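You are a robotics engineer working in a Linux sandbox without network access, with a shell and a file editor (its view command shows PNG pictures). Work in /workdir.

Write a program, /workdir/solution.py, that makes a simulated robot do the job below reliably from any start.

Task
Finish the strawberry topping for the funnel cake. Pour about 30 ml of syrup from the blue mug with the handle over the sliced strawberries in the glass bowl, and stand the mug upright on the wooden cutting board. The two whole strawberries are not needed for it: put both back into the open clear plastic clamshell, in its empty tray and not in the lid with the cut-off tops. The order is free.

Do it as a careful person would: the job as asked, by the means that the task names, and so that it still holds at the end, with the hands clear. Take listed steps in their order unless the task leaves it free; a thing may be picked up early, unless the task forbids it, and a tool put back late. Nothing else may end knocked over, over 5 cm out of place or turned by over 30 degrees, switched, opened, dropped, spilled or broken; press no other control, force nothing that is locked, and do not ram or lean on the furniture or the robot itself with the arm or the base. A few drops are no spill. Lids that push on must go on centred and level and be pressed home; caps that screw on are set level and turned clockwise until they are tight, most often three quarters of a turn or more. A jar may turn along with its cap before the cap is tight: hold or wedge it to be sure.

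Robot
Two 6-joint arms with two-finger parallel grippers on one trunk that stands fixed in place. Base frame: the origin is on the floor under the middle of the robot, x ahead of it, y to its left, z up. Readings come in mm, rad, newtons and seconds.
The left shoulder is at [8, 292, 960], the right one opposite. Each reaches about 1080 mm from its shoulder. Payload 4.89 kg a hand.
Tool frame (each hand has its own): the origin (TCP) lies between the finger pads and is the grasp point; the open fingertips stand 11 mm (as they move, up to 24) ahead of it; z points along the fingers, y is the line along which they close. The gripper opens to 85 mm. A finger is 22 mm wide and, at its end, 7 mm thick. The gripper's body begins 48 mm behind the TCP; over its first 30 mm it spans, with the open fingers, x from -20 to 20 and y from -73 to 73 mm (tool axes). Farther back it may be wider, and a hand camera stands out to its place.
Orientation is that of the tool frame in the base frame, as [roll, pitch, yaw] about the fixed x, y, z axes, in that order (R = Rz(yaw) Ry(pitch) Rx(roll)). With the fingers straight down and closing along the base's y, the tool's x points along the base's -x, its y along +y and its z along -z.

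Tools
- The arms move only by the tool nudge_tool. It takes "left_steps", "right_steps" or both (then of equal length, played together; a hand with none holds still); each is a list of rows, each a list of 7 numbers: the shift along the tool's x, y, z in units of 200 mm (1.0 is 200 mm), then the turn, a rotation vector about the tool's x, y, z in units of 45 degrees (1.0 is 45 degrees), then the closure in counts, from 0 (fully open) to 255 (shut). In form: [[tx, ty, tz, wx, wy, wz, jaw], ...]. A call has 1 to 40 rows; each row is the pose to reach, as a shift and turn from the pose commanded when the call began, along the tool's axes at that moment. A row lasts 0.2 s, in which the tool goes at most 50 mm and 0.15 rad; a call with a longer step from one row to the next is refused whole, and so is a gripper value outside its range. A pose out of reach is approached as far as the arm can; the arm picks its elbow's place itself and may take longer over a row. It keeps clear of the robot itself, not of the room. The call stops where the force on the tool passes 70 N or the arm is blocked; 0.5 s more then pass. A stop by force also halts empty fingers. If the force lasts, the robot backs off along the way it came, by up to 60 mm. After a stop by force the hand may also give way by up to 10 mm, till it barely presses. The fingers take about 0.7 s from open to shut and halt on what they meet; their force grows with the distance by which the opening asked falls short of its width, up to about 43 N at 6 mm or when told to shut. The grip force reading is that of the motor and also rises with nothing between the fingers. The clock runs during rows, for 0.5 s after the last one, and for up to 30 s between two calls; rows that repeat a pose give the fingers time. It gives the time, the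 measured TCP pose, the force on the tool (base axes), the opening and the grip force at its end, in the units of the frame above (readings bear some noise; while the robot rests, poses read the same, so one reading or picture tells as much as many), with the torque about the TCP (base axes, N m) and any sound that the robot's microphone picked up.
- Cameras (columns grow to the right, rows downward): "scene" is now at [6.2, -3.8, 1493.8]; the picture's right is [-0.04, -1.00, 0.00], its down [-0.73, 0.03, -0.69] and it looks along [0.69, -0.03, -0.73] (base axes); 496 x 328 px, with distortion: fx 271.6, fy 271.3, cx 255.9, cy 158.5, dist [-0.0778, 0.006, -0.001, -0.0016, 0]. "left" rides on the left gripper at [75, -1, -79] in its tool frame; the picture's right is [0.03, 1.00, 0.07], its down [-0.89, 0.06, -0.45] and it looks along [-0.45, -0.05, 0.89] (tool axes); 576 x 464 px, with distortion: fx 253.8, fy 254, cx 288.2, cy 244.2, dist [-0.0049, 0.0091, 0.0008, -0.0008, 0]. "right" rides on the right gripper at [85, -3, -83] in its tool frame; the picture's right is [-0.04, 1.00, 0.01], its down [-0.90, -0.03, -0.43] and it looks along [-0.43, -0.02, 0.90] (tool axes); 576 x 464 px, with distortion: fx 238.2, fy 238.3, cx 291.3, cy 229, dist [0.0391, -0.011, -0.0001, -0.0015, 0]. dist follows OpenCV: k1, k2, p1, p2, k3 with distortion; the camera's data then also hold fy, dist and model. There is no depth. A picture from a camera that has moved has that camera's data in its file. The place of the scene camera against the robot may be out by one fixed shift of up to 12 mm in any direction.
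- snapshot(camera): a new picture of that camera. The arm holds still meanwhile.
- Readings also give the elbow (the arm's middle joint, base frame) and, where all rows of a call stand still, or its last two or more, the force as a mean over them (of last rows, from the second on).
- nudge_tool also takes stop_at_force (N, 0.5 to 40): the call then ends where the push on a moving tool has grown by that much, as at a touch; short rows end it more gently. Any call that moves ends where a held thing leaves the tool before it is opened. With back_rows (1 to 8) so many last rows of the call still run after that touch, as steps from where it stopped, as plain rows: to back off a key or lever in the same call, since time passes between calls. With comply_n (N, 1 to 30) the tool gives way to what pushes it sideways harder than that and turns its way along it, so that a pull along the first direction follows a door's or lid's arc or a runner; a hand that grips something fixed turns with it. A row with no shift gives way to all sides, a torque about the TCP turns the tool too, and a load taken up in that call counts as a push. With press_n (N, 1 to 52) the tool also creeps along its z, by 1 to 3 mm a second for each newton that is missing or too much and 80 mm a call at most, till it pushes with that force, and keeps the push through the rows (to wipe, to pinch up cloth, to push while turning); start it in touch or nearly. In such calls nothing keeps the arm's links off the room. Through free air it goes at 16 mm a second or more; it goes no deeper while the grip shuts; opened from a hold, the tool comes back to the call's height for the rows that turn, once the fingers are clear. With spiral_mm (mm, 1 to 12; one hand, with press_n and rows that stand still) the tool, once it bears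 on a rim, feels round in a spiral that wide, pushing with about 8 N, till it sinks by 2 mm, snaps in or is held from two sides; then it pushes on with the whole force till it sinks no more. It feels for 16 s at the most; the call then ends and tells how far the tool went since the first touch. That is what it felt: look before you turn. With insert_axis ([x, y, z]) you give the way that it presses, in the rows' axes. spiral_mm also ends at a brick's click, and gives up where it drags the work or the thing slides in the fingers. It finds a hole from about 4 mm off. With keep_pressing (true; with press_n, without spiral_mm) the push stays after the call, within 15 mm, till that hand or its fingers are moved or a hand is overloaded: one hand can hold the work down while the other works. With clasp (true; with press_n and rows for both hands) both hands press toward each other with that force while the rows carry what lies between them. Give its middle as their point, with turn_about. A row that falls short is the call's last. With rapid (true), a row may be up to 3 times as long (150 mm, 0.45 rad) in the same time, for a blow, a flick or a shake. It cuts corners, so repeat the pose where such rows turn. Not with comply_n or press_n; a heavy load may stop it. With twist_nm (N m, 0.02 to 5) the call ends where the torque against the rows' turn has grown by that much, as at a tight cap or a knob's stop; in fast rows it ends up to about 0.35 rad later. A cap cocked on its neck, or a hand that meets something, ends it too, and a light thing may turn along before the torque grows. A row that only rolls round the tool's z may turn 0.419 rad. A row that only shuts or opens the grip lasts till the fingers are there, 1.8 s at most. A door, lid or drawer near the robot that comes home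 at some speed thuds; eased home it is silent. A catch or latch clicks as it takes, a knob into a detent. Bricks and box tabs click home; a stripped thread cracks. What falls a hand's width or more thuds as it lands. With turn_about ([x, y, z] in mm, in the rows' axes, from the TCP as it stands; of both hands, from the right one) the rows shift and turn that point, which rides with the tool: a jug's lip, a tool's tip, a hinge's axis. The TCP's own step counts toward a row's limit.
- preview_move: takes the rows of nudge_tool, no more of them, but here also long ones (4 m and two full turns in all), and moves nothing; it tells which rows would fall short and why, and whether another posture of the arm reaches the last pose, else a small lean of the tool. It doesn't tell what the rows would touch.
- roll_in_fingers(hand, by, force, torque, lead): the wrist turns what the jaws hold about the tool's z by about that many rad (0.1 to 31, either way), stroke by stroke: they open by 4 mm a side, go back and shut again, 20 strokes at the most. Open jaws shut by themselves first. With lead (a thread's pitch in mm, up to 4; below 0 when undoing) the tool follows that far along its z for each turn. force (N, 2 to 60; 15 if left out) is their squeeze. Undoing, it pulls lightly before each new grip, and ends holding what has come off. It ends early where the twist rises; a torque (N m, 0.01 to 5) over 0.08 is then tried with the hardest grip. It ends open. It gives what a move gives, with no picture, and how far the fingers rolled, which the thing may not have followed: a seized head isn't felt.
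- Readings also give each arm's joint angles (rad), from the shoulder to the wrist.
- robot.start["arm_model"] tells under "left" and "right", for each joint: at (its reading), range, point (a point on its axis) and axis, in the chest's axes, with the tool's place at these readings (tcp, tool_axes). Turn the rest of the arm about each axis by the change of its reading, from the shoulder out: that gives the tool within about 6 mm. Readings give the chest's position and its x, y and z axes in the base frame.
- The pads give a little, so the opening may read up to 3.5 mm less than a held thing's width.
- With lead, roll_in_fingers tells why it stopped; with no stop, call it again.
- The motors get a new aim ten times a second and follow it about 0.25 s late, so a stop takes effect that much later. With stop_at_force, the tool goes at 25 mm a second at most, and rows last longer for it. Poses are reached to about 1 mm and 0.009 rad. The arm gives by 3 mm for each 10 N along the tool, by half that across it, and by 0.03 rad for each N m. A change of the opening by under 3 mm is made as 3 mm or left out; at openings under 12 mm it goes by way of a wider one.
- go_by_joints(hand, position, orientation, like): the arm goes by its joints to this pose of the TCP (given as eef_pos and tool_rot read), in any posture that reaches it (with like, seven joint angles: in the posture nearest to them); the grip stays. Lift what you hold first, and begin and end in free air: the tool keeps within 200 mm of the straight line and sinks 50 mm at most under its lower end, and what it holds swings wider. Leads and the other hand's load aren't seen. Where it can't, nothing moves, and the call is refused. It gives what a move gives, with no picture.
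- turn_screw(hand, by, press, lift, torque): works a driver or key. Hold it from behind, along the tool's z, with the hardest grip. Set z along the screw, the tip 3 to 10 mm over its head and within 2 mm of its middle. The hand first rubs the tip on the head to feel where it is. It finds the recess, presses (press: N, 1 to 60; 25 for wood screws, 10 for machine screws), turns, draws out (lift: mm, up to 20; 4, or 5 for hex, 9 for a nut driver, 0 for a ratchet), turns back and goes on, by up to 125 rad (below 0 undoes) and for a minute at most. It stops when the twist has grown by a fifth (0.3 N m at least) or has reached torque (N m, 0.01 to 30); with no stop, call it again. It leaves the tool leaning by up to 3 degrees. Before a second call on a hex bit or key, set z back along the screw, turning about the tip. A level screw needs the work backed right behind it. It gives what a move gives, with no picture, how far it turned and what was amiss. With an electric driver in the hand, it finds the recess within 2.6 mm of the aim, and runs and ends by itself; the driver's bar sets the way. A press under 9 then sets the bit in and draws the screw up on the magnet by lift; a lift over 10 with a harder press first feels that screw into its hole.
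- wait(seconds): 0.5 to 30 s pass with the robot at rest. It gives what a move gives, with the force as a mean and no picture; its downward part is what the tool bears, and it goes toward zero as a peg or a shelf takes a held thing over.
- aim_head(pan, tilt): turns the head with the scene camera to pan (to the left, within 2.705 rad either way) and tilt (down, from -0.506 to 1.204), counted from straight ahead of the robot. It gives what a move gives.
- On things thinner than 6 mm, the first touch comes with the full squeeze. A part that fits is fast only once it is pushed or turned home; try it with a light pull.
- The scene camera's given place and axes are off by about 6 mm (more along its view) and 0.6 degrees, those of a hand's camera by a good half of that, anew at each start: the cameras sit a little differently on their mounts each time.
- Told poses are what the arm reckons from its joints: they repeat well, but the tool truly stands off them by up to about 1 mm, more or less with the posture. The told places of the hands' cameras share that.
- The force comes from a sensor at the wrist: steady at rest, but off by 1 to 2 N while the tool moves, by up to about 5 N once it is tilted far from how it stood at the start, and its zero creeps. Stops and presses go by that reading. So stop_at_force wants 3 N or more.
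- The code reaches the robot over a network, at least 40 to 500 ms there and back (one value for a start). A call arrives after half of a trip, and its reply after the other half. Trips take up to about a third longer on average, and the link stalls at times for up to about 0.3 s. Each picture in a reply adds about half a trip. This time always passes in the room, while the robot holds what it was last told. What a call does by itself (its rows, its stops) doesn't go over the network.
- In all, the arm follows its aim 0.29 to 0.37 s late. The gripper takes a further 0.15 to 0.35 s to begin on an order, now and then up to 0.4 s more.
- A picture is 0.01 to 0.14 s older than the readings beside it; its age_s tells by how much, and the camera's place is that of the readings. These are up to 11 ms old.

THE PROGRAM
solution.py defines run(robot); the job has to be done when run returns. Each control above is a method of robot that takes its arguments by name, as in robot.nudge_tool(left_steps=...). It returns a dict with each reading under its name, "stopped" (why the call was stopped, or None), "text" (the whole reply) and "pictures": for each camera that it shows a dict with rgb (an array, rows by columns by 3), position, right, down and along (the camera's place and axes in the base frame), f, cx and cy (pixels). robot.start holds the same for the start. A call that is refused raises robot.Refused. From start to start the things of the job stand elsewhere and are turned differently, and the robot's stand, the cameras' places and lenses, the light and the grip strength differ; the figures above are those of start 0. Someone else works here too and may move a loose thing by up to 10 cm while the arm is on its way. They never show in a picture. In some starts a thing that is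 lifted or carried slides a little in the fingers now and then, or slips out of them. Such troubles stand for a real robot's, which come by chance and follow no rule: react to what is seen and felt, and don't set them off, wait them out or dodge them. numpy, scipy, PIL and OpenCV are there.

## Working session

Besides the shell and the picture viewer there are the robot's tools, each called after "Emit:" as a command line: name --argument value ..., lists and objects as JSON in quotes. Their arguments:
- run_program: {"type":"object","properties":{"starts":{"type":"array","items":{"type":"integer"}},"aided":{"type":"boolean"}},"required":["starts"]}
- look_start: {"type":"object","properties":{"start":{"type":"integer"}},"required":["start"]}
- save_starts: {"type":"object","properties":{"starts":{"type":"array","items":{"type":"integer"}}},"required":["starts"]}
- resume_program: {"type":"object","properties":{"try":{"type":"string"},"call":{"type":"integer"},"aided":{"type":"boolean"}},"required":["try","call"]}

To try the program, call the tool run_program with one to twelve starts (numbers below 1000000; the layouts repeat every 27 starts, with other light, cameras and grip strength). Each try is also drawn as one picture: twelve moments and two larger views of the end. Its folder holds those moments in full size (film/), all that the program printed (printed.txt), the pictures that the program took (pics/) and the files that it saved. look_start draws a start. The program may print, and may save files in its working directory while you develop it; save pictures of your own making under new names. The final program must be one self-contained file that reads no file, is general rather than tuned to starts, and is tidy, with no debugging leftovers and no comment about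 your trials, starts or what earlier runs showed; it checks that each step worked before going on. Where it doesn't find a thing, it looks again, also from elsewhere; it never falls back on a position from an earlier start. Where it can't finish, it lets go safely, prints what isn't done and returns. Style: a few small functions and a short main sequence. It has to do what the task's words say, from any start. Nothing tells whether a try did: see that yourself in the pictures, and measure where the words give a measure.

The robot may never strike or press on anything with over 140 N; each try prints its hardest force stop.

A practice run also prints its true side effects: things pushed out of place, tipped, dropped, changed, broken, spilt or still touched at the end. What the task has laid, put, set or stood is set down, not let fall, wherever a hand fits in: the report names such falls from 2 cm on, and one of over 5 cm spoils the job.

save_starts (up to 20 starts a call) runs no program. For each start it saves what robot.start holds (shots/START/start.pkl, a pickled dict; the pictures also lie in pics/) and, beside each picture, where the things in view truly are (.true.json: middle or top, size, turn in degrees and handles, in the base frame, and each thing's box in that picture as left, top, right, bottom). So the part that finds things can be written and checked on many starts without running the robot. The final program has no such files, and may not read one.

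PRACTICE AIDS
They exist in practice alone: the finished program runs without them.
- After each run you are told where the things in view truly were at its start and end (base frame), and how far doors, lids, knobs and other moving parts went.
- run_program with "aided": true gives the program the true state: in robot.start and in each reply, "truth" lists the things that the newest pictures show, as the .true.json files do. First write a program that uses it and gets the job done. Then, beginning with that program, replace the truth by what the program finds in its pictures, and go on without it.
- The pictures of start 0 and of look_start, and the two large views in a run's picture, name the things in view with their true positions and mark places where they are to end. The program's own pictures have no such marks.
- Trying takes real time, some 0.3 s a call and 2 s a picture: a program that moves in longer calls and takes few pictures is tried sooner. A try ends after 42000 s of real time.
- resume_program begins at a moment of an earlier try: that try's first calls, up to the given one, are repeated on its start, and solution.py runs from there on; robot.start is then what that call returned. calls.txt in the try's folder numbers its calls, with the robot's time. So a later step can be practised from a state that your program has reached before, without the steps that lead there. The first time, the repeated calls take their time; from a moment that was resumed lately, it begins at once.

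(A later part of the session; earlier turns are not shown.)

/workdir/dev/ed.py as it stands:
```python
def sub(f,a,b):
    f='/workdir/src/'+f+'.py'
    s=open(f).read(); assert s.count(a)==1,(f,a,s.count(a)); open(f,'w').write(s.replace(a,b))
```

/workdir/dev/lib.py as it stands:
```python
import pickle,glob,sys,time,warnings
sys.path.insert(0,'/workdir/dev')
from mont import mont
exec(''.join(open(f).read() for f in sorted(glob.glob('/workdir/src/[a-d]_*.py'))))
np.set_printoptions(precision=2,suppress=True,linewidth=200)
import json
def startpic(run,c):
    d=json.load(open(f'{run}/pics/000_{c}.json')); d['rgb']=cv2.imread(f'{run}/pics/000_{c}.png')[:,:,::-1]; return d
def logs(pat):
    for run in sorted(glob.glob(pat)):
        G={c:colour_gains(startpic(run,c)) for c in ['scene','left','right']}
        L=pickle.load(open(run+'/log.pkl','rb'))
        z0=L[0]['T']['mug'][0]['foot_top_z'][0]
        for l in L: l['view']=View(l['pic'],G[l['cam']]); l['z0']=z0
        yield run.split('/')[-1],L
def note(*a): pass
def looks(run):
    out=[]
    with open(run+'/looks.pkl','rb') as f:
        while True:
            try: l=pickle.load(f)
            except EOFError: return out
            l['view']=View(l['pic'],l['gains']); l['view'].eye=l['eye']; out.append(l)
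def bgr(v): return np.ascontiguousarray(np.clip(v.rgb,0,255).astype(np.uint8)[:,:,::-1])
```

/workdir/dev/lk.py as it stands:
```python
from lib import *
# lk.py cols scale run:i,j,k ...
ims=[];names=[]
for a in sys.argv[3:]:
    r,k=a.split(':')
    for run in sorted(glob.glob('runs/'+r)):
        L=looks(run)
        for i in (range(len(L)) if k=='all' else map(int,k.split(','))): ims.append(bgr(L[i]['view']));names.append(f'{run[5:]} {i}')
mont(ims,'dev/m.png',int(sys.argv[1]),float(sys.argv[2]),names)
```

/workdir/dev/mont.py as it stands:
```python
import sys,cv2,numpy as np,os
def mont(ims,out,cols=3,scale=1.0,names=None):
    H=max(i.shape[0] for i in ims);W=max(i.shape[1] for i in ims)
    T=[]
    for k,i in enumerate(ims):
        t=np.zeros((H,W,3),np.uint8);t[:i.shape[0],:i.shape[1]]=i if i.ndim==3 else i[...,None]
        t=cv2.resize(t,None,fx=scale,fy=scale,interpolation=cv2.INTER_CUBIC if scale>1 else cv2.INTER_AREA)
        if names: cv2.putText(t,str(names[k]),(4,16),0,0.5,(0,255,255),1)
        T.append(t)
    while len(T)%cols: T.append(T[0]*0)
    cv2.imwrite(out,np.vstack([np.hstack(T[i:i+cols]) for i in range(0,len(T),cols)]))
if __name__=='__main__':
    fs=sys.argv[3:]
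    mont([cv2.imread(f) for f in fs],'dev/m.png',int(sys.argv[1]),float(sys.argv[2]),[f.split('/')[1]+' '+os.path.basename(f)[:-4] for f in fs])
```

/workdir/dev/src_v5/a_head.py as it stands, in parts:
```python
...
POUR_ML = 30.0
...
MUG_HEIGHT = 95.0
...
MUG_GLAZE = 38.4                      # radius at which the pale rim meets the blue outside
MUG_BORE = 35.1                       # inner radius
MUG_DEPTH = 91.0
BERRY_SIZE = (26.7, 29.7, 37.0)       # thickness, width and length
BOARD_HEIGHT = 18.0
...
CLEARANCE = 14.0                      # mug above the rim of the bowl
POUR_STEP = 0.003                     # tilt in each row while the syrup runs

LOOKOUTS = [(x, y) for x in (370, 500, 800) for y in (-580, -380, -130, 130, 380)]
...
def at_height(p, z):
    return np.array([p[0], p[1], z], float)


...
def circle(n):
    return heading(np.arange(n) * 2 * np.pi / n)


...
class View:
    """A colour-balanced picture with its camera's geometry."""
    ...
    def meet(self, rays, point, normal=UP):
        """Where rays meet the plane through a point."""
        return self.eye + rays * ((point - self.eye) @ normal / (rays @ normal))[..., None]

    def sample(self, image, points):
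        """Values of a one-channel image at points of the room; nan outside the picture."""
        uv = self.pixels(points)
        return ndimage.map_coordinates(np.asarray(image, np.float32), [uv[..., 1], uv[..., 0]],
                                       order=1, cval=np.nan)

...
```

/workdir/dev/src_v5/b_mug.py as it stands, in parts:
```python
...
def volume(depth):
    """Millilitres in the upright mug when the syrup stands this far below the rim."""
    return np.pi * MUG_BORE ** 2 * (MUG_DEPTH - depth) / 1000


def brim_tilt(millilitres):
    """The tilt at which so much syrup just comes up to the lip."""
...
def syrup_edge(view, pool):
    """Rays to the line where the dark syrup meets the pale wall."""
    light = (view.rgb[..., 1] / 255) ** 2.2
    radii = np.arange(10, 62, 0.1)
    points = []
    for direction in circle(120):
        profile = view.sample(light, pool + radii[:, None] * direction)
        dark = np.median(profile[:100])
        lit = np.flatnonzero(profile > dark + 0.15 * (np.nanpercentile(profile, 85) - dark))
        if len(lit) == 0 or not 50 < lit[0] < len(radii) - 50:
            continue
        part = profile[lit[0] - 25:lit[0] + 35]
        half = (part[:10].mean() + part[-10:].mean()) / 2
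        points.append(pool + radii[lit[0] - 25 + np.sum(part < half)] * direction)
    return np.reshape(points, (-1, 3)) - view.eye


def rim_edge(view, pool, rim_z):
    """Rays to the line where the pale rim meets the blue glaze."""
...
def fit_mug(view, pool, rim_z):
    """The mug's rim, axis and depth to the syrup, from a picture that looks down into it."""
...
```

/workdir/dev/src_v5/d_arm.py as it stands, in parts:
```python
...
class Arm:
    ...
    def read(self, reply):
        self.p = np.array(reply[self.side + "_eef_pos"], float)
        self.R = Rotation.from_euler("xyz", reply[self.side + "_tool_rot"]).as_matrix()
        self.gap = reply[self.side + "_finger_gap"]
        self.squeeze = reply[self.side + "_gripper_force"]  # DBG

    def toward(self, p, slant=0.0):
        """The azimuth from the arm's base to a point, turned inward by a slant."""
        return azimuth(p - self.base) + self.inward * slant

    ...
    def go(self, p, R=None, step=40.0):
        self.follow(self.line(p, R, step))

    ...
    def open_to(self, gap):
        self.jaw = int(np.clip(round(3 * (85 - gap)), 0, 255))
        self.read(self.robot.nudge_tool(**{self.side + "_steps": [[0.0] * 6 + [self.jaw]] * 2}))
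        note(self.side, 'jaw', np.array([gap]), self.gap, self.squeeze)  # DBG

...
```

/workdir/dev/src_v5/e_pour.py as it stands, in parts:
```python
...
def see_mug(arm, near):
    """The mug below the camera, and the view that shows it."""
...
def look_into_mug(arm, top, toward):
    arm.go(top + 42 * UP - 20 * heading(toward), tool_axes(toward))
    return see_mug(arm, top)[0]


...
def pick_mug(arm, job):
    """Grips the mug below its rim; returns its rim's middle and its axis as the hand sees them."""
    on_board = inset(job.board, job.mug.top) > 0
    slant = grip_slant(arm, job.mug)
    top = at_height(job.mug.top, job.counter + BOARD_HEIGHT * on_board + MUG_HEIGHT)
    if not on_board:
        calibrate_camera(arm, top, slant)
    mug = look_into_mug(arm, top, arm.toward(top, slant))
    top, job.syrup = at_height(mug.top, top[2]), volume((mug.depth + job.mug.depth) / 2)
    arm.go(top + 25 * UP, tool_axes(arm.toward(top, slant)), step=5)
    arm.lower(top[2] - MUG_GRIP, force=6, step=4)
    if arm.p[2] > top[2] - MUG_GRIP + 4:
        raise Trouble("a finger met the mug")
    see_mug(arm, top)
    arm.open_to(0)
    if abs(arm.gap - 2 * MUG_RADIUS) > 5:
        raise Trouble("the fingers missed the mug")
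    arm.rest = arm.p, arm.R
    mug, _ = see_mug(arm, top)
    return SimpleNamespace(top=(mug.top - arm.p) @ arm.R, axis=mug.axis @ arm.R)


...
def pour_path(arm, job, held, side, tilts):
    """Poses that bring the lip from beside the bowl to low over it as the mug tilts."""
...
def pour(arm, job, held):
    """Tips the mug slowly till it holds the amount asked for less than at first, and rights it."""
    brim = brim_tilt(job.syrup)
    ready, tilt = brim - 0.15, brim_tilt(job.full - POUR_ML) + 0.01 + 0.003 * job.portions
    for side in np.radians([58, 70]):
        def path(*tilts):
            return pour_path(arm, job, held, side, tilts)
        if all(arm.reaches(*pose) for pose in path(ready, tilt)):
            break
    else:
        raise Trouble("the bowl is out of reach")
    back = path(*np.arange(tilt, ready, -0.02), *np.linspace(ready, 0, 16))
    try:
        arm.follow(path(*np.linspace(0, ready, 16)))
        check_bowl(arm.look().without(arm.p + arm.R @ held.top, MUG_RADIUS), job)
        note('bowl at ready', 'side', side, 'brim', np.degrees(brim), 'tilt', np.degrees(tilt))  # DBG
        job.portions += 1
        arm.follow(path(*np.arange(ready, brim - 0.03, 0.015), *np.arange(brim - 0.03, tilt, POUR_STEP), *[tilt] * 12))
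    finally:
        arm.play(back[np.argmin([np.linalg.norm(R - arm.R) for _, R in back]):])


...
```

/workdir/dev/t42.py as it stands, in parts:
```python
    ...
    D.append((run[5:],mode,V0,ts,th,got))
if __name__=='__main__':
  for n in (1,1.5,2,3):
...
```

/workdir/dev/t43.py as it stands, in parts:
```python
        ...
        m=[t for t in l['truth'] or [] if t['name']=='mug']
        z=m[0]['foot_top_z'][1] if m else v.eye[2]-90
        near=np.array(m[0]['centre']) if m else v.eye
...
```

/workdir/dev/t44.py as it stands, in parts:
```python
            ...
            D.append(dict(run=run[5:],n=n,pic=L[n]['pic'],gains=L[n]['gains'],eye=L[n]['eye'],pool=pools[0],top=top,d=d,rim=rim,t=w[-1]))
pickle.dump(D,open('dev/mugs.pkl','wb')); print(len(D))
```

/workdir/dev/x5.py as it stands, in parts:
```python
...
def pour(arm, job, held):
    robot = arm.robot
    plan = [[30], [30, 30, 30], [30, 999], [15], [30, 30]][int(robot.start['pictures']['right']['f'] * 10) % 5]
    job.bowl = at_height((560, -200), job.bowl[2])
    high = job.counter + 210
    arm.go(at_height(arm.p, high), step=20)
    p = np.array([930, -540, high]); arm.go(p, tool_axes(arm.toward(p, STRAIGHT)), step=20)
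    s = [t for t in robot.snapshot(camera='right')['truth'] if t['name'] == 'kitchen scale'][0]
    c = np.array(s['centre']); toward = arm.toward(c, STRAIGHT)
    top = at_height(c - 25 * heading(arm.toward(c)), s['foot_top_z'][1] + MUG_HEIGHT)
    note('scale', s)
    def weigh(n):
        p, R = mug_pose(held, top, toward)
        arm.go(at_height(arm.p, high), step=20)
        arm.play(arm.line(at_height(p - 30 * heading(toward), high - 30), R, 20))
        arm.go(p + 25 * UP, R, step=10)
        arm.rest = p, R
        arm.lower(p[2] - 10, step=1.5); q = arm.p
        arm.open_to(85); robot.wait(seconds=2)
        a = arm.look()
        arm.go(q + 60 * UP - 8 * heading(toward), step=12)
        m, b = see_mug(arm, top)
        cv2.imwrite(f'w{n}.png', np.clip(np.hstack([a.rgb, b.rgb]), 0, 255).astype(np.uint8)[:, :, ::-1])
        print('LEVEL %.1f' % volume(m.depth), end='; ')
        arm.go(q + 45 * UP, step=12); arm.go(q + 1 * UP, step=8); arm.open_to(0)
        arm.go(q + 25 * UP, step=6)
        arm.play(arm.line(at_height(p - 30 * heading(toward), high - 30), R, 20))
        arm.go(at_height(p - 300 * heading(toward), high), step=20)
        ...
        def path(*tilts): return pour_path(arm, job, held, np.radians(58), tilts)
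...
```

```bash
cd /workdir && cat > dev/t45.py <<'EOF'
from lib import *
D=pickle.load(open('dev/mugs.pkl','rb'))
def V(d):
    v=View(d['pic'],d['gains']); v.eye=d['eye']; return v
def mk(gamma=2.2,win=3.0,frac=0.5,ch=1):
  def edge(view,pool):
    green=view.rgb[...,ch]
    px=np.linalg.norm(pool-view.eye)/view.matrix[0,0]
    radii=np.arange(10,62,px/10)
    n=int(win*10); points=[]
    for direction in circle(120):
        profile=view.sample(green,pool+radii[:,None]*direction)
        dark=np.median(profile[:100])
        lit=np.flatnonzero(profile>dark+0.25*(np.nanpercentile(profile,85)-dark))
        if len(lit)==0 or not 50<lit[0]<len(radii)-50: continue
        part=profile[lit[0]-n:lit[0]+n]**gamma
        half=part[:10].mean()*(1-frac)+part[-10:].mean()*frac
        points.append(pool+radii[lit[0]-n+np.sum(part<half)]*direction)
    return np.reshape(points,(-1,3))-view.eye
  return edge
def fit(view,syrup,rim,pool,rim_z,bore):
    def unpack(x):
        axis=np.array([x[3],x[4],100.0]); return x[:3],axis/np.linalg.norm(axis),x[5]
    def misfit(x):
        top,axis,depth=unpack(x)
        shore=view.meet(syrup,top-depth*axis)-top
        return np.r_[np.linalg.norm(view.meet(rim,top,axis)-top,axis=1)-MUG_GLAZE,np.linalg.norm(np.cross(shore,axis),axis=1)-bore]
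    f=least_squares(misfit,[pool[0],pool[1],rim_z,0,0,45],loss='soft_l1'); f=least_squares(misfit,f.x,loss='cauchy',f_scale=0.2)
    return f.x,(np.abs(f.fun[len(rim):])<0.6).sum()
def group():
    G={}
    for i,d in enumerate(D): G.setdefault(d['run'],[]).append(i)
    out=[]
    for r,I in G.items():
        out.append([i for k,i in enumerate(I[:9]) if abs(D[i]['d']-D[I[0]]['d'])<3.5])
    return [g for g in out if len(g)>=8]
G=group()
def ev(name,edge,bores=(35.1,)):
    I=[i for g in G for i in g]
    S={i:edge(V(D[i]),D[i]['pool']) for i in I}
    for bore in bores:
        R={i:fit(V(D[i]),S[i],D[i]['rim'],D[i]['pool'],D[i]['top'][2],bore) for i in I}
        e=np.concatenate([np.array([R[i][0][5] for i in g])-np.mean([R[i][0][5] for i in g]) for g in G])
        dist=np.array([D[i]['eye'][2]-D[i]['top'][2] for i in I])
        cl=[dist<110,(dist>110)&(dist<180),dist>180]
        near=np.concatenate([(lambda a:a-a.mean())(np.array([R[i][0][5] for i in g if D[i]['eye'][2]-D[i]['top'][2]<110])) for g in G])
        print(name,bore,'std %.2f max %.1f'%(e.std(),abs(e).max()),'by distance',[round(e[c].mean(),2) for c in cl],[round(e[c].std(),2) for c in cl],'near %.2f max %.1f'%(near.std(),abs(near).max()),'inl',np.percentile([R[i][1] for i in I],[0,5,50]),'shift %.2f'%np.mean([R[i][0][5]-D[i]['d'] for i in I]),flush=True)
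if __name__=='__main__':
    print(len(G))
    ev('old',syrup_edge)
    for g,w in ((2.2,3),(1,3),(1,2.5),(1.5,3),(2.2,4)): ev(f'g{g} w{w}',mk(g,w))
EOF
time python3 dev/t45.py 2>&1 | sed 's/np.float64//g'
```

```text
52
old 35.1 std 0.48 max 1.6 by distance [(0.08), (-0.13), (0.04)] [(0.47), (0.29), (0.64)] near 0.30 max 1.5 inl [ 64.    90.35 108.  ] shift 0.00
g2.2 w3 35.1 std 0.46 max 1.6 by distance [(0.03), (0.0), (-0.06)] [(0.46), (0.19), (0.69)] near 0.21 max 0.7 inl [ 71. 109. 117.] shift 0.80
g1 w3 35.1 std 1.55 max 4.6 by distance [(-1.39), (0.36), (2.16)] [(0.67), (0.27), (1.02)] near 0.22 max 0.7 inl [ 73. 108. 118.] shift 3.50
g1 w2.5 35.1 std 1.79 max 5.3 by distance [(-1.59), (0.37), (2.53)] [(0.77), (0.28), (1.17)] near 0.25 max 0.8 inl [ 74. 108. 118.] shift 3.81
g1.5 w3 35.1 std 0.85 max 3.1 by distance [(-0.65), (0.17), (1.0)] [(0.55), (0.22), (0.82)] near 0.21 max 0.7 inl [ 72. 109. 117.] shift 2.12
g2.2 w4 35.1 std 0.65 max 2.6 by distance [(0.47), (-0.06), (-0.83)] [(0.38), (0.24), (0.61)] near 0.18 max 0.6 inl [ 63. 102. 113.] shift 0.06
real	1m21.987s
user	1m21.911s
sys	0m0.260s
```

```bash
cd /workdir && cat > dev/t46.py <<'EOF'
from t45 import *
ev('g1 w3',mk(1,3),(34.2,34.0))
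ev('g1 w4',mk(1,4),(34.4,34.2))
ev('g1.5 w4',mk(1.5,4),(34.9,34.7))
ev('g2.2 w4',mk(2.2,4),(35.5,))
ev('g2.2 w3.5',mk(2.2,3.5),(35.3,))
ev('g3 w4',mk(3,4),(36,))
EOF
time python3 dev/t46.py 2>&1 | sed 's/np.float64//g'
```

```text
g1 w3 34.2 std 0.68 max 2.6 by distance [(-0.09), (-0.09), (0.3)] [(0.66), (0.22), (1.01)] near 0.21 max 0.7 inl [ 73.   108.35 118.  ] shift -1.55
g1 w3 34.0 std 0.69 max 2.2 by distance [(0.2), (-0.19), (-0.12)] [(0.66), (0.21), (1.02)] near 0.21 max 0.7 inl [ 73.   108.35 118.  ] shift -2.67
g1 w4 34.4 std 0.57 max 2.4 by distance [(-0.06), (-0.02), (0.16)] [(0.56), (0.22), (0.85)] near 0.19 max 0.7 inl [ 71. 108. 117.] shift -0.82
g1 w4 34.2 std 0.60 max 2.0 by distance [(0.22), (-0.12), (-0.25)] [(0.56), (0.21), (0.85)] near 0.19 max 0.7 inl [ 72. 108. 117.] shift -1.94
g1.5 w4 34.9 std 0.44 max 1.7 by distance [(0.0), (0.03), (-0.05)] [(0.43), (0.21), (0.66)] near 0.18 max 0.7 inl [ 67. 106. 116.] shift 0.44
g1.5 w4 34.7 std 0.53 max 2.1 by distance [(0.29), (-0.07), (-0.45)] [(0.43), (0.21), (0.66)] near 0.18 max 0.6 inl [ 67.   106.35 116.  ] shift -0.67
g2.2 w4 35.5 std 0.43 max 1.8 by distance [(-0.08), (0.14), (-0.04)] [(0.38), (0.24), (0.62)] near 0.18 max 0.6 inl [ 62. 102. 113.] shift 2.26
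g2.2 w3.5 35.3 std 0.40 max 1.7 by distance [(-0.01), (0.07), (-0.08)] [(0.38), (0.2), (0.57)] near 0.19 max 0.7 inl [ 65. 105. 115.] shift 1.48
g3 w4 36 std 0.53 max 2.1 by distance [(-0.18), (0.26), (-0.04)] [(0.42), (0.29), (0.77)] near 0.19 max 0.6 inl [ 62.  98. 111.] shift 3.82
real	1m33.778s
user	1m33.575s
sys	0m0.364s
```

```bash
cd /workdir && cat > dev/t47.py <<'EOF'
from t45 import *
SP=dict(zip([189,190,191,193,196,197,198,199,202,204,205,114],[20,21,25,27,26,24,22,26,29,23,32,23]))
for edge,bore in ((mk(2.2,3.5),35.3),):
  for pat in ('028','029'):
    for r in sorted({d['run'] for d in D if d['run'].startswith(pat)}):
        I=[d for d in D if d['run']==r]
        z=np.array([fit(V(d),edge(V(d),d['pool']),d['rim'],d['pool'],d['top'][2],bore)[0][5] for d in I])
        if pat=='028':
            s=SP[int(r[9:])]; b=np.median(z[-5:-1]); print(r,z[-5:],'delta %.2f spilled %d ratio %.2f'%(z[-1]-b,s,s/(z[-1]-b)))
        else: print(r,z)
  for r in ('029_start41','029_start122'):
    l=looks('runs/'+r)[-1]; v=l['view']; m=[t for t in l['truth'] if t['name']=='mug'][0]; z=m['foot_top_z'][1]
    pool=at_height(m['centre'],z-45); print(r,fit(v,edge(v,pool),rim_edge(v,pool,z),pool,z,bore))
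EOF
python3 dev/t47.py
```

```text
028_start114 [63.02 63.04 63.36 63.22 71.22] delta 8.09 spilled 23 ratio 2.84
028_start189 [62.1  62.23 62.22 62.34 69.48] delta 7.26 spilled 20 ratio 2.76
028_start190 [61.13 61.12 61.16 61.32 68.01] delta 6.86 spilled 21 ratio 3.06
028_start191 [55.88 55.99 55.8  55.99 64.06] delta 8.12 spilled 25 ratio 3.08
028_start193 [59.6  59.31 59.25 59.1  68.44] delta 9.17 spilled 27 ratio 2.95
028_start196 [49.38 49.25 49.27 49.49 57.73] delta 8.41 spilled 26 ratio 3.09
028_start197 [53.05 53.09 53.21 53.29 60.31] delta 7.16 spilled 24 ratio 3.35
028_start198 [56.37 56.27 56.23 56.42 63.45] delta 7.13 spilled 22 ratio 3.09
028_start199 [57.55 57.58 57.66 57.87 65.92] delta 8.30 spilled 26 ratio 3.13
028_start202 [62.11 62.26 62.38 62.6  71.62] delta 9.30 spilled 29 ratio 3.12
028_start204 [54.79 54.76 55.39 55.7  62.88] delta 7.79 spilled 23 ratio 2.95
028_start205 [58.8  58.81 59.   58.41 69.81] delta 11.00 spilled 32 ratio 2.91
029_start111 [52.42 52.48 53.43 52.97 52.98 53.33 53.3  53.22 53.3  52.41 58.54 65.88]
029_start122 [59.68 59.68 60.31 60.11 59.99 59.89 60.13 59.97 60.15 63.04 62.67 60.71 60.8  60.75 60.88 60.37 69.92]
029_start176 [55.26 54.61 55.14 55.14 55.08 55.3  55.33 55.46 55.32 54.17 57.54]
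029_start203 [57.87 58.37 59.61 59.57 59.77 60.04 60.34 60.33 60.15 59.2  65.7 ]
029_start30 [57.93 57.99 58.56 58.82 58.65 58.63 58.66 58.52 58.42 58.49 59.31]
029_start41 [59.92 59.83 60.58 60.63 60.49 60.9  60.78 60.59 60.65 59.97 67.74]
029_start57 [61.04 60.36 61.86 61.73 61.7  62.17 62.23 62.37 62.3  61.78 68.93 76.34 84.9 ]
029_start68 [54.32 54.11 54.69 54.8  55.01 55.5  55.42 55.25 55.48 54.26 61.67]
029_start41 (array([1002.33, -495.04, 1035.69,    6.91,    5.96,   99.52]), np.int64(48))
029_start122 (array([ 995.74, -499.39, 1017.4 ,   -0.24,   -0.01,   93.14]), np.int64(68))
```

```bash
cd /workdir && python3 dev/lk.py 2 1.2 029_start57:2,21,22 028_start199:-1 && python3 - <<'EOF'
import sys; sys.path.insert(0,'dev')
from lib import *
L=looks('runs/029_start57')
for t in L[22]['truth']: print(t)
EOF
```

```text
{'name': 'mug', 'centre': [983.0, -540.0, 968.0], 'size': [116.0, 78.0, 95.0], 'yaw': 167.0, 'tilt': 0, 'foot_top_z': [920.0, 1015.0], 'handles': [[931.0, -528.0, 976.0]]}
{'name': 'glass bowl', 'centre': [772.0, -117.0, 946.0], 'size': [126.0, 126.0, 50.0], 'yaw': -95.0, 'tilt': 0, 'foot_top_z': [920.0, 971.0]}
{'name': 'cutting board', 'top': [683.0, -138.0, 920.0], 'size': [320.0, 124.0], 'yaw': -95.0}
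{'name': 'strawberry', 'centre': [494.0, 22.0, 915.0], 'size': [30.0, 27.0, 43.0], 'yaw': -95.0, 'tilt': 85, 'foot_top_z': [898.0, 931.0]}
{'name': 'strawberry clamshell', 'centre': [1097.0, 326.0, 921.0], 'size': [120.0, 184.0, 37.0], 'yaw': -50.0, 'tilt': 0, 'foot_top_z': [902.0, 939.0]}
{'name': 'strawberry', 'centre': [574.0, 364.0, 923.0], 'size': [30.0, 27.0, 42.0], 'yaw': 0.0, 'tilt': 0, 'foot_top_z': [902.0, 944.0]}
{'name': 'kitchen scale', 'centre': [1024.0, -547.0, 911.0], 'size': [170.0, 220.0, 18.0], 'yaw': -149.0, 'tilt': 0, 'foot_top_z': [902.0, 920.0]}
{'name': 'kitchen scale tare button', 'centre': [933.0, -501.0, 921.0], 'handles': [[933.0, -501.0, 923.0]], 'moves': 'slides', 'axis': [0.0, 0.0, -1.0], 'now': -0.0, 'shut_open': [0.0, 2.0]}
{'name': 'sugar dish', 'centre': [758.0, -495.0, 925.0], 'size': [90.0, 88.0, 46.0], 'yaw': -81.0, 'tilt': 0, 'foot_top_z': [902.0, 948.0]}
{'name': 'dessert bowl', 'centre': [1014.0, -844.0, 936.0], 'size': [150.0, 148.0, 68.0], 'yaw': -95.0, 'tilt': 0, 'foot_top_z': [902.0, 970.0]}
{'name': 'funnel cake', 'centre': [713.0, -779.0, 917.0], 'corners': [[780.0, -772.0, 922.0], [674.0, -715.0, 914.0], [643.0, -814.0, 912.0], [725.0, -848.0, 912.0]], 'top_z': 929.0}
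{'name': 'cake plate', 'centre': [708.0, -783.0, 915.0], 'size': [270.0, 266.0, 25.0], 'yaw': -95.0, 'tilt': 0, 'foot_top_z': [902.0, 927.0]}
{'name': 'teaspoon', 'centre': [592.0, -481.0, 909.0], 'size': [140.0, 29.0, 14.0], 'yaw': 22.0, 'tilt': 0, 'foot_top_z': [902.0, 917.0], 'handles': [[574.0, -488.0, 909.0]]}
```

View /workdir/dev/m.png

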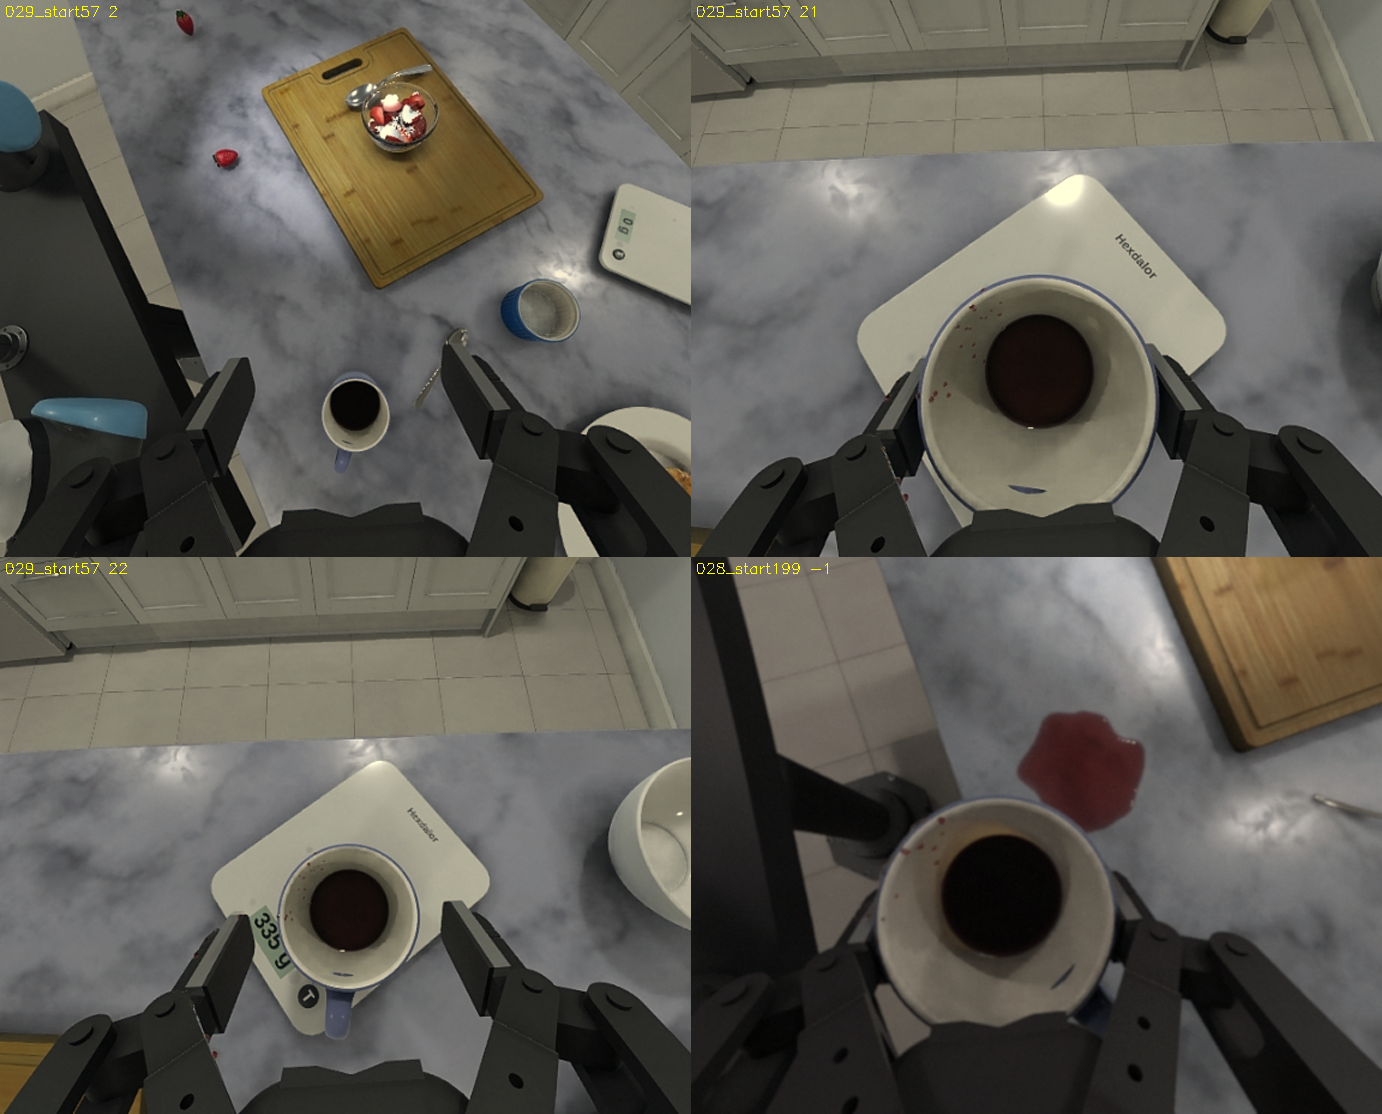

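View /workdir/runs/029_start57/film.png

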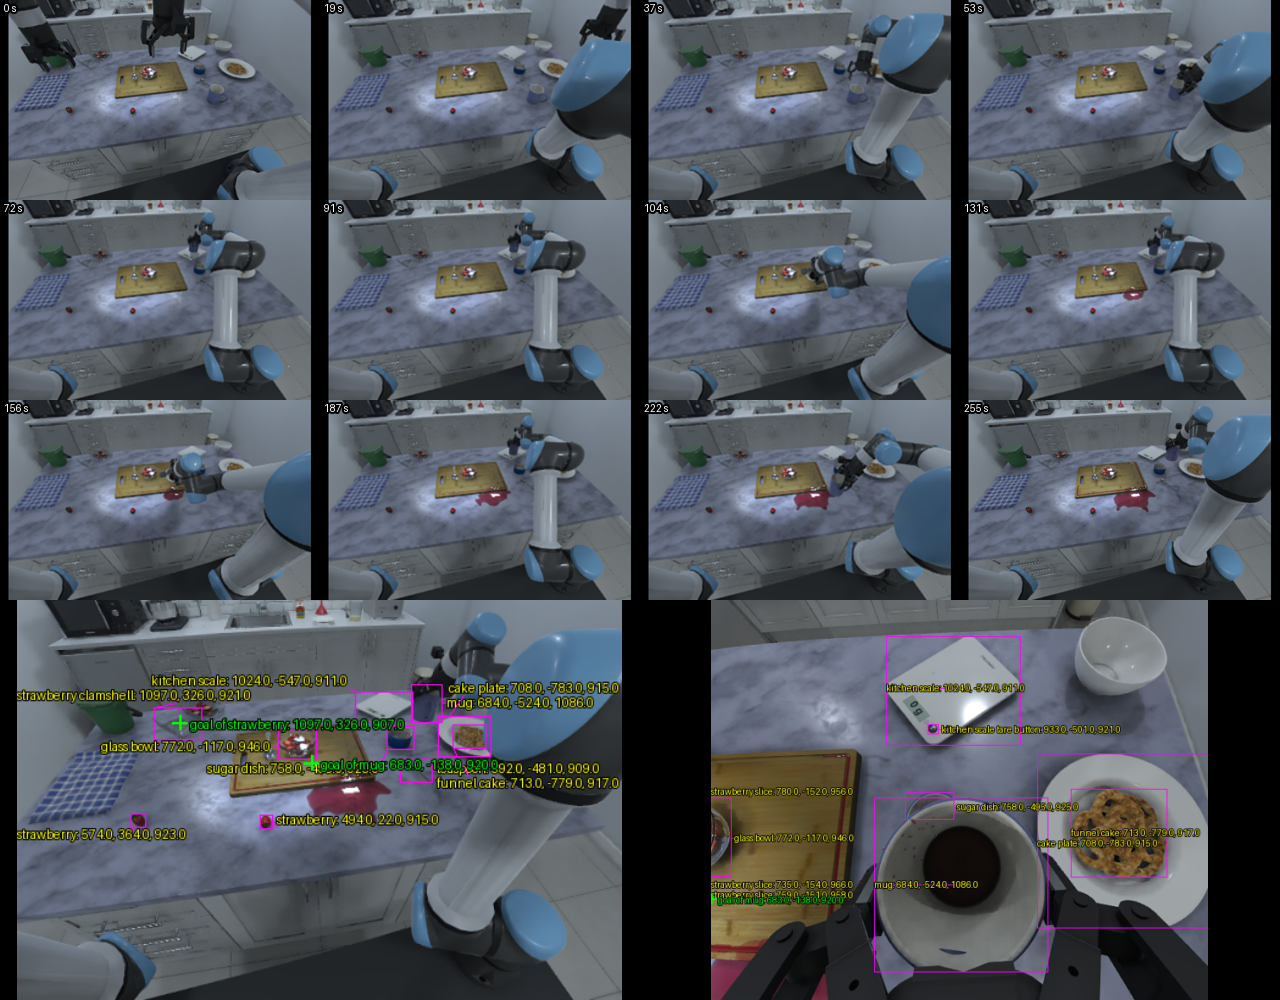

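```bash
cd /workdir && cat > dev/t48.py <<'EOF'
from t45 import *
SP=dict(zip([189,190,191,193,196,197,198,199,202,204,205,114],[20,21,25,27,26,24,22,26,29,23,32,23]))
edge=mk(2.2,3.5); out=[]
for r in sorted({d['run'] for d in D if d['run'][:3] in ('015','025','028')}):
    I=[d for d in D if d['run']==r]
    X=np.array([fit(V(d),edge(V(d),d['pool']),d['rim'],d['pool'],d['top'][2],35.3)[0] for d in I]); z=X[:,5]
    near=np.array([d['eye'][2]-d['top'][2]<115 for d in I])
    N=open(f'runs/{r}/notes.txt').read()
    if r[:3]=='028':
        full=float(open(f'runs/{r}/printed.txt').read().split('FULL ')[1].split()[0]); tilt=brim_tilt(full-30)+.01; k=len(z)-1; s=SP[int(r[9:])]
    else:
        if N.count('bowl at')!=1: print(r,'portions',N.count('bowl at'),z[near]); continue
        tilt=np.radians(float(N.split('bowl at')[1].split()[6])); k=N.split('bowl at')[0].count('fit_mug'); s=np.nan
    sag=[float(l.split(']')[1].split()[0]) for l in N.splitlines() if l.startswith('grip')]
    b=np.median(z[:k][near[:k]][-4:])
    print(r,'before %.1f'%b,'after',z[k:k+2],'tilt %.1f'%np.degrees(tilt),'ml %.1f'%(3.1*(z[k]-b)),s,'axis',X[k-4:k,3:5].mean(0)*.573,X[k,3:5]*.573,sag)
    out.append((r,b,z[k],tilt,s))
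pickle.dump(out,open('dev/pours.pkl','wb'))
EOF
python3 dev/t48.py
```

```text
015_start111 before 53.3 after [61.18 61.14] tilt 61.5 ml 24.3 nan axis [0.14 0.02] [-0.19  0.18] [-0.16, -0.09, 0.03]
015_start114 before 63.0 after [72.36 72.45] tilt 67.9 ml 28.9 nan axis [ 0.01 -0.05] [-0.08  0.71] [-0.23, -0.24, -0.01]
015_start116 before 52.2 after [59.65 60.55] tilt 61.1 ml 23.0 nan axis [0.31 0.01] [-0.12  0.39] [0.13, 0.46, 0.26]
015_start122 before 59.8 after [68.18 68.79] tilt 65.3 ml 25.9 nan axis [ 0.1  -0.11] [ 0.42 -0.25] [0.08, 0.44, -0.22]
015_start123 before 59.0 after [68.54 68.31] tilt 65.2 ml 29.6 nan axis [ 0.16 -0.56] [-0.05  1.06] [-1.5, -1.58, -1.47]
015_start124 before 56.4 after [66.86 67.75] tilt 64.7 ml 32.3 nan axis [0.25 0.07] [0.15 0.28] [-0.01, 0.13, -0.05]
015_start54 before 55.1 after [62.02 62.21] tilt 62.9 ml 21.4 nan axis [ 0.7  -0.07] [ 0.57 -0.09] [-0.57, -0.57, -0.22]
015_start61 before 50.1 after [58.98 60.25] tilt 59.9 ml 27.6 nan axis [0.02 0.65] [-1.02 -2.82] [-0.22, -0.26, -3.78]
015_start64 before 57.1 after [64.06 64.29] tilt 64.2 ml 21.7 nan axis [ 0.06 -0.5 ] [-0.34 -1.77] [-0.6, -0.47, -1.38]
015_start66 before 51.4 after [59.22 59.45] tilt 60.6 ml 24.2 nan axis [-0.09  0.41] [0.03 0.61] [-0.12, -0.11, 0.05]
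015_start67 portions 2 [61.83 62.05 62.   62.74 68.44 65.87 65.68 65.72 65.56 73.56]
015_start82 before 55.6 after [63.91 63.46] tilt 62.9 ml 25.8 nan axis [0.4  0.07] [0.14 0.04] [0.09, 0.03, 0.22]
025_start189 before 62.2 after [69.83 69.21] tilt 66.1 ml 23.7 nan axis [0.46 0.24] [0.46 0.37] [-0.0, -0.13, -0.33]
025_start190 before 61.2 after [68.17 68.28] tilt 65.7 ml 21.7 nan axis [0.42 0.05] [0.37 0.33] [0.03, 0.29, 0.24]
025_start191 before 55.8 after [62.77 63.63] tilt 63.0 ml 21.5 nan axis [0.76 0.05] [1.09 0.21] [0.0, -0.09, 0.45]
025_start193 before 59.3 after [68.22 67.9 ] tilt 65.5 ml 27.6 nan axis [0.   0.11] [-0.32  0.31] [-0.14, 0.19, 0.06]
025_start195 portions 2 [56.35 56.35 56.52 56.51 62.69 65.47]
025_start196 before 49.4 after [57.35 57.82] tilt 59.3 ml 24.6 nan axis [0.28 0.13] [-0.09  0.51] [-0.22, -0.32, 0.38]
025_start197 before 53.2 after [60.71 60.78] tilt 61.5 ml 23.3 nan axis [ 0.03 -0.1 ] [-0.87  0.05] [-0.22, -0.79, -0.17]
025_start198 before 56.4 after [63.45 63.09] tilt 62.6 ml 21.9 nan axis [ 0.31 -0.51] [ 0.28 -0.47] [-0.32, -0.19, -0.26]
025_start199 before 57.6 after [66.97 68.66] tilt 64.9 ml 29.0 nan axis [0.38 0.63] [0.49 0.58] [-0.3, -0.03, -0.06]
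025_start202 before 62.2 after [70.6  70.57] tilt 67.1 ml 26.0 nan axis [ 0.06 -0.02] [-0.27 -0.18] [-0.22, -0.19, -0.05]
025_start204 before 55.2 after [64.07 63.96] tilt 62.7 ml 27.4 nan axis [-0.49 -0.11] [-0.82  0.49] [-0.05, -0.14, 0.4]
025_start205 before 58.8 after [69.07 69.22] tilt 65.6 ml 31.7 nan axis [-0.08  0.64] [-0.49  0.75] [0.21, 0.02, 0.15]
028_start114 before 63.1 after [71.22] tilt 67.3 ml 25.1 23 axis [ 0.05 -0.29] [-0.12 -0.72] [-0.31, -0.26]
028_start189 before 62.2 after [69.48] tilt 66.0 ml 22.5 20 axis [ 0.4  -0.03] [ 0.09 -0.02] [-0.25, -0.11]
028_start190 before 61.1 after [68.01] tilt 65.9 ml 21.3 21 axis [0.64 0.31] [-0.08 -2.9 ] [0.6, -0.09, -0.23]
028_start191 before 55.9 after [64.06] tilt 62.9 ml 25.2 25 axis [0.73 0.17] [0.7  0.45] [0.04, 0.03]
028_start193 before 59.3 after [68.44] tilt 65.4 ml 28.4 27 axis [0.17 0.24] [-0.12  0.28] [-0.01, 0.04]
028_start196 before 49.3 after [57.73] tilt 59.3 ml 26.1 26 axis [0.53 0.42] [0.19 0.97] [-0.29, -0.5]
028_start197 before 53.1 after [60.31] tilt 61.5 ml 22.2 24 axis [-0.34  0.07] [-0.76  0.16] [-0.44, -0.38]
028_start198 before 56.3 after [63.45] tilt 62.7 ml 22.1 22 axis [ 0.51 -0.48] [ 0.3  -0.11] [-0.22, -0.14]
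028_start199 before 57.6 after [65.92] tilt 64.8 ml 25.7 26 axis [0.32 0.37] [0.19 0.97] [-0.45, -0.02]
028_start202 before 62.3 after [71.62] tilt 67.3 ml 28.8 29 axis [-0.1   0.02] [-0.42  0.58] [-0.21, -0.5]
028_start204 before 55.1 after [62.88] tilt 62.5 ml 24.1 23 axis [-0.22 -0.25] [-0.11 -0.44] [-0.5, -0.55]
028_start205 before 58.8 after [69.81] tilt 65.7 ml 34.1 32 axis [-0.12  0.74] [-1.    0.22] [0.08, 0.02]
```

```bash
cd /workdir && cat > dev/t49.py <<'EOF'
import pickle,numpy as np
P=[p for p in pickle.load(open('dev/pours.pkl','rb')) if p[0] not in('015_start61','015_start64','028_start190')]
def bt(depth,H,R):
    def held(t):
        x=np.clip(1-np.linspace(0,H,1000)/np.tan(t)/R,-1,1); return np.mean(np.arccos(x)-x*np.sqrt(1-x*x))/np.pi*H
    T=np.radians(np.arange(80,5,-.5)); return np.interp(H-depth,[held(t) for t in T],T)
for H,R in ((91,35.3),(93,35.3),(95,35.3),(93,33),(95,33),(95,31.5)):
    off=np.array([p[3]-bt(p[2],H,R) for p in P]); a=np.array([p[2] for p in P]); q=np.array([p[0][:3]=='028' for p in P])
    o2=np.array([p[3]-bt(p[1]+p[4]/3.1,H,R) for p in P])[q]
    print(H,R,'slow %.4f quick %.4f std %.4f slope/10mm %.4f'%(off[~q].mean(),off[q].mean(),off.std(),10*np.polyfit(a,off,1)[0]),'by report %.4f std %.4f slope %.4f'%(o2.mean(),o2.std(),10*np.polyfit(a[q],o2,1)[0]),'rad per ml %.4f'%((bt(66,H,R)-bt(65,H,R))/3.1))
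EOF
python3 dev/t49.py
```

```text
91 35.3 slow -0.0088 quick -0.0122 std 0.0110 slope/10mm -0.0219 by report -0.0095 std 0.0083 slope -0.0142 rad per ml 0.0038
93 35.3 slow -0.0011 quick -0.0040 std 0.0089 slope/10mm -0.0158 by report -0.0015 std 0.0065 slope -0.0085 rad per ml 0.0036
95 35.3 slow 0.0055 quick 0.0030 std 0.0073 slope/10mm -0.0105 by report 0.0054 std 0.0055 slope -0.0034 rad per ml 0.0034
93 33 slow -0.0271 quick -0.0296 std 0.0075 slope/10mm -0.0113 by report -0.0272 std 0.0056 slope -0.0042 rad per ml 0.0034
95 33 slow -0.0208 quick -0.0229 std 0.0063 slope/10mm -0.0062 by report -0.0206 std 0.0052 slope 0.0006 rad per ml 0.0033
95 31.5 slow -0.0383 quick -0.0401 std 0.0059 slope/10mm -0.0032 by report -0.0379 std 0.0054 slope 0.0035 rad per ml 0.0032
```

```bash
cd /workdir && cat > dev/e1.py <<'EOF'
import sys; sys.path.insert(0,'dev')
from ed import sub
sub('a_head','''MUG_BORE = 35.1                       # inner radius
MUG_DEPTH = 91.0
''','''MUG_BORE = 35.3                       # inner radius
ML_PER_MM = 3.1                       # syrup that leaves the mug as its level sinks
''')
sub('a_head','''POUR_STEP = 0.003                     # tilt in each row while the syrup runs
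''','''OVERTILT = 0.005                      # for the syrup that the lip holds back
''')
sub('b_mug','''    return np.pi * MUG_BORE ** 2 * (MUG_DEPTH - depth) / 1000
''','''    return ML_PER_MM * (MUG_HEIGHT - depth)
''')
sub('b_mug','''    light = (view.rgb[..., 1] / 255) ** 2.2
    radii = np.arange(10, 62, 0.1)
    points = []
    for direction in circle(120):
        profile = view.sample(light, pool + radii[:, None] * direction)
        dark = np.median(profile[:100])
        lit = np.flatnonzero(profile > dark + 0.15 * (np.nanpercentile(profile, 85) - dark))
        if len(lit) == 0 or not 50 < lit[0] < len(radii) - 50:
            continue
        part = profile[lit[0] - 25:lit[0] + 35]
        half = (part[:10].mean() + part[-10:].mean()) / 2
        points.append(pool + radii[lit[0] - 25 + np.sum(part < half)] * direction)
''','''    pixel = np.linalg.norm(pool - view.eye) / view.matrix[0, 0]
    radii = np.arange(10, 62, pixel / 10)
    points = []
    for direction in circle(120):
        green = view.sample(view.rgb[..., 1], pool + radii[:, None] * direction)
        dark = np.median(green[radii < 20])
        lit = np.flatnonzero(green > dark + 0.25 * (np.nanpercentile(green, 85) - dark))
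        if len(lit) == 0 or not 50 < lit[0] < len(radii) - 50:
            continue
        light = green[lit[0] - 35:lit[0] + 35] ** 2.2
        half = (light[:10].mean() + light[-10:].mean()) / 2
        points.append(pool + radii[lit[0] - 35 + np.sum(light < half)] * direction)
''')
s=open('src/b_mug.py').read().replace('MUG_DEPTH','MUG_HEIGHT'); open('src/b_mug.py','w').write(s)
sub('e_pour','''    mug = look_into_mug(arm, top, arm.toward(top, slant))
    top, job.syrup = at_height(mug.top, top[2]), volume((mug.depth + job.mug.depth) / 2)
''','''    top = at_height(look_into_mug(arm, top, arm.toward(top, slant)).top, top[2])
''')
sub('e_pour','''    see_mug(arm, top)
    arm.open_to(0)
''','''    standing, _ = see_mug(arm, top)
    arm.open_to(0)
''')
sub('e_pour','''    mug, _ = see_mug(arm, top)
    return SimpleNamespace(top=(mug''','''    mug, _ = see_mug(arm, top)
    job.syrup = volume((standing.depth + mug.depth) / 2)
    return SimpleNamespace(top=(mug''')
sub('e_pour','''    """Tips the mug slowly till it holds the amount asked for less than at first, and rights it."""
    brim = brim_tilt(job.syrup)
    ready, tilt = brim - 0.15, brim_tilt(job.full - POUR_ML) + 0.01 + 0.003 * job.portions
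''','''    """Tips the mug till it holds the amount asked for less than at first, and rights it."""
    ready = brim_tilt(job.syrup) - 0.15
    tilt = brim_tilt(job.full - POUR_ML) + OVERTILT * (1 + job.portions)
''')
sub('e_pour','''np.arange(tilt, ready, -0.02), *np.linspace(ready, 0, 16))''','''np.arange(tilt, ready, -0.03), *np.linspace(ready, 0, 16))''')
sub('e_pour',"""'brim', np.degrees(brim), 'tilt'""","""'brim', np.degrees(ready + 0.15), 'tilt'""")
sub('e_pour','''path(*np.arange(ready, brim - 0.03, 0.015), *np.arange(brim - 0.03, tilt, POUR_STEP), *[tilt] * 12))''','''path(*np.arange(ready, tilt, 0.015), *[tilt] * 15))''')
EOF
python3 dev/e1.py && grep -n "MUG_DEPTH\|POUR_STEP" src/*.py; cat > dev/x6.py <<'EOF'

def pack_berries(arm, job):
    """(skipped)"""
def feel_counter(arm, spot):
    return [t['foot_top_z'][0] for t in arm.robot.start['truth'] if t['name'] == 'mug'][0]
_pour2 = pour
def pour(arm, job, held):
    global check_bowl
    check_bowl = lambda *a: None
    job.bowl = at_height((530, -200), job.bowl[2])
    arm.go(*pour_path(arm, job, held, np.radians(58), [0])[0], step=20)
    _pour2(arm, job, held)
    m = see_mug(arm, arm.p + arm.R @ held.top)[0]
    print('FULL %.1f GAUGE %.1f AXIS %.1f' % (job.full, job.full - volume(m.depth), np.degrees(np.arccos(m.axis[2]))))
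    arm.go(np.array([400, -700, 1300.]), step=30); arm.robot.aim_head(pan=2.5, tilt=-0.3)
    raise Enough
EOF
python3 dev/build.py dev/x6.py; cat > dev/t50.py <<'EOF'
from t45 import *
bad=0
for d in D:
    m=fit_mug(V(d),d['pool'],d['top'][2])
    if m is None or np.linalg.norm(m.top-d['top'])>1.5: print(d['run'],d['n'],m and m.top-d['top'])
EOF
python3 dev/t50.py
```

```text
1040 lines
```

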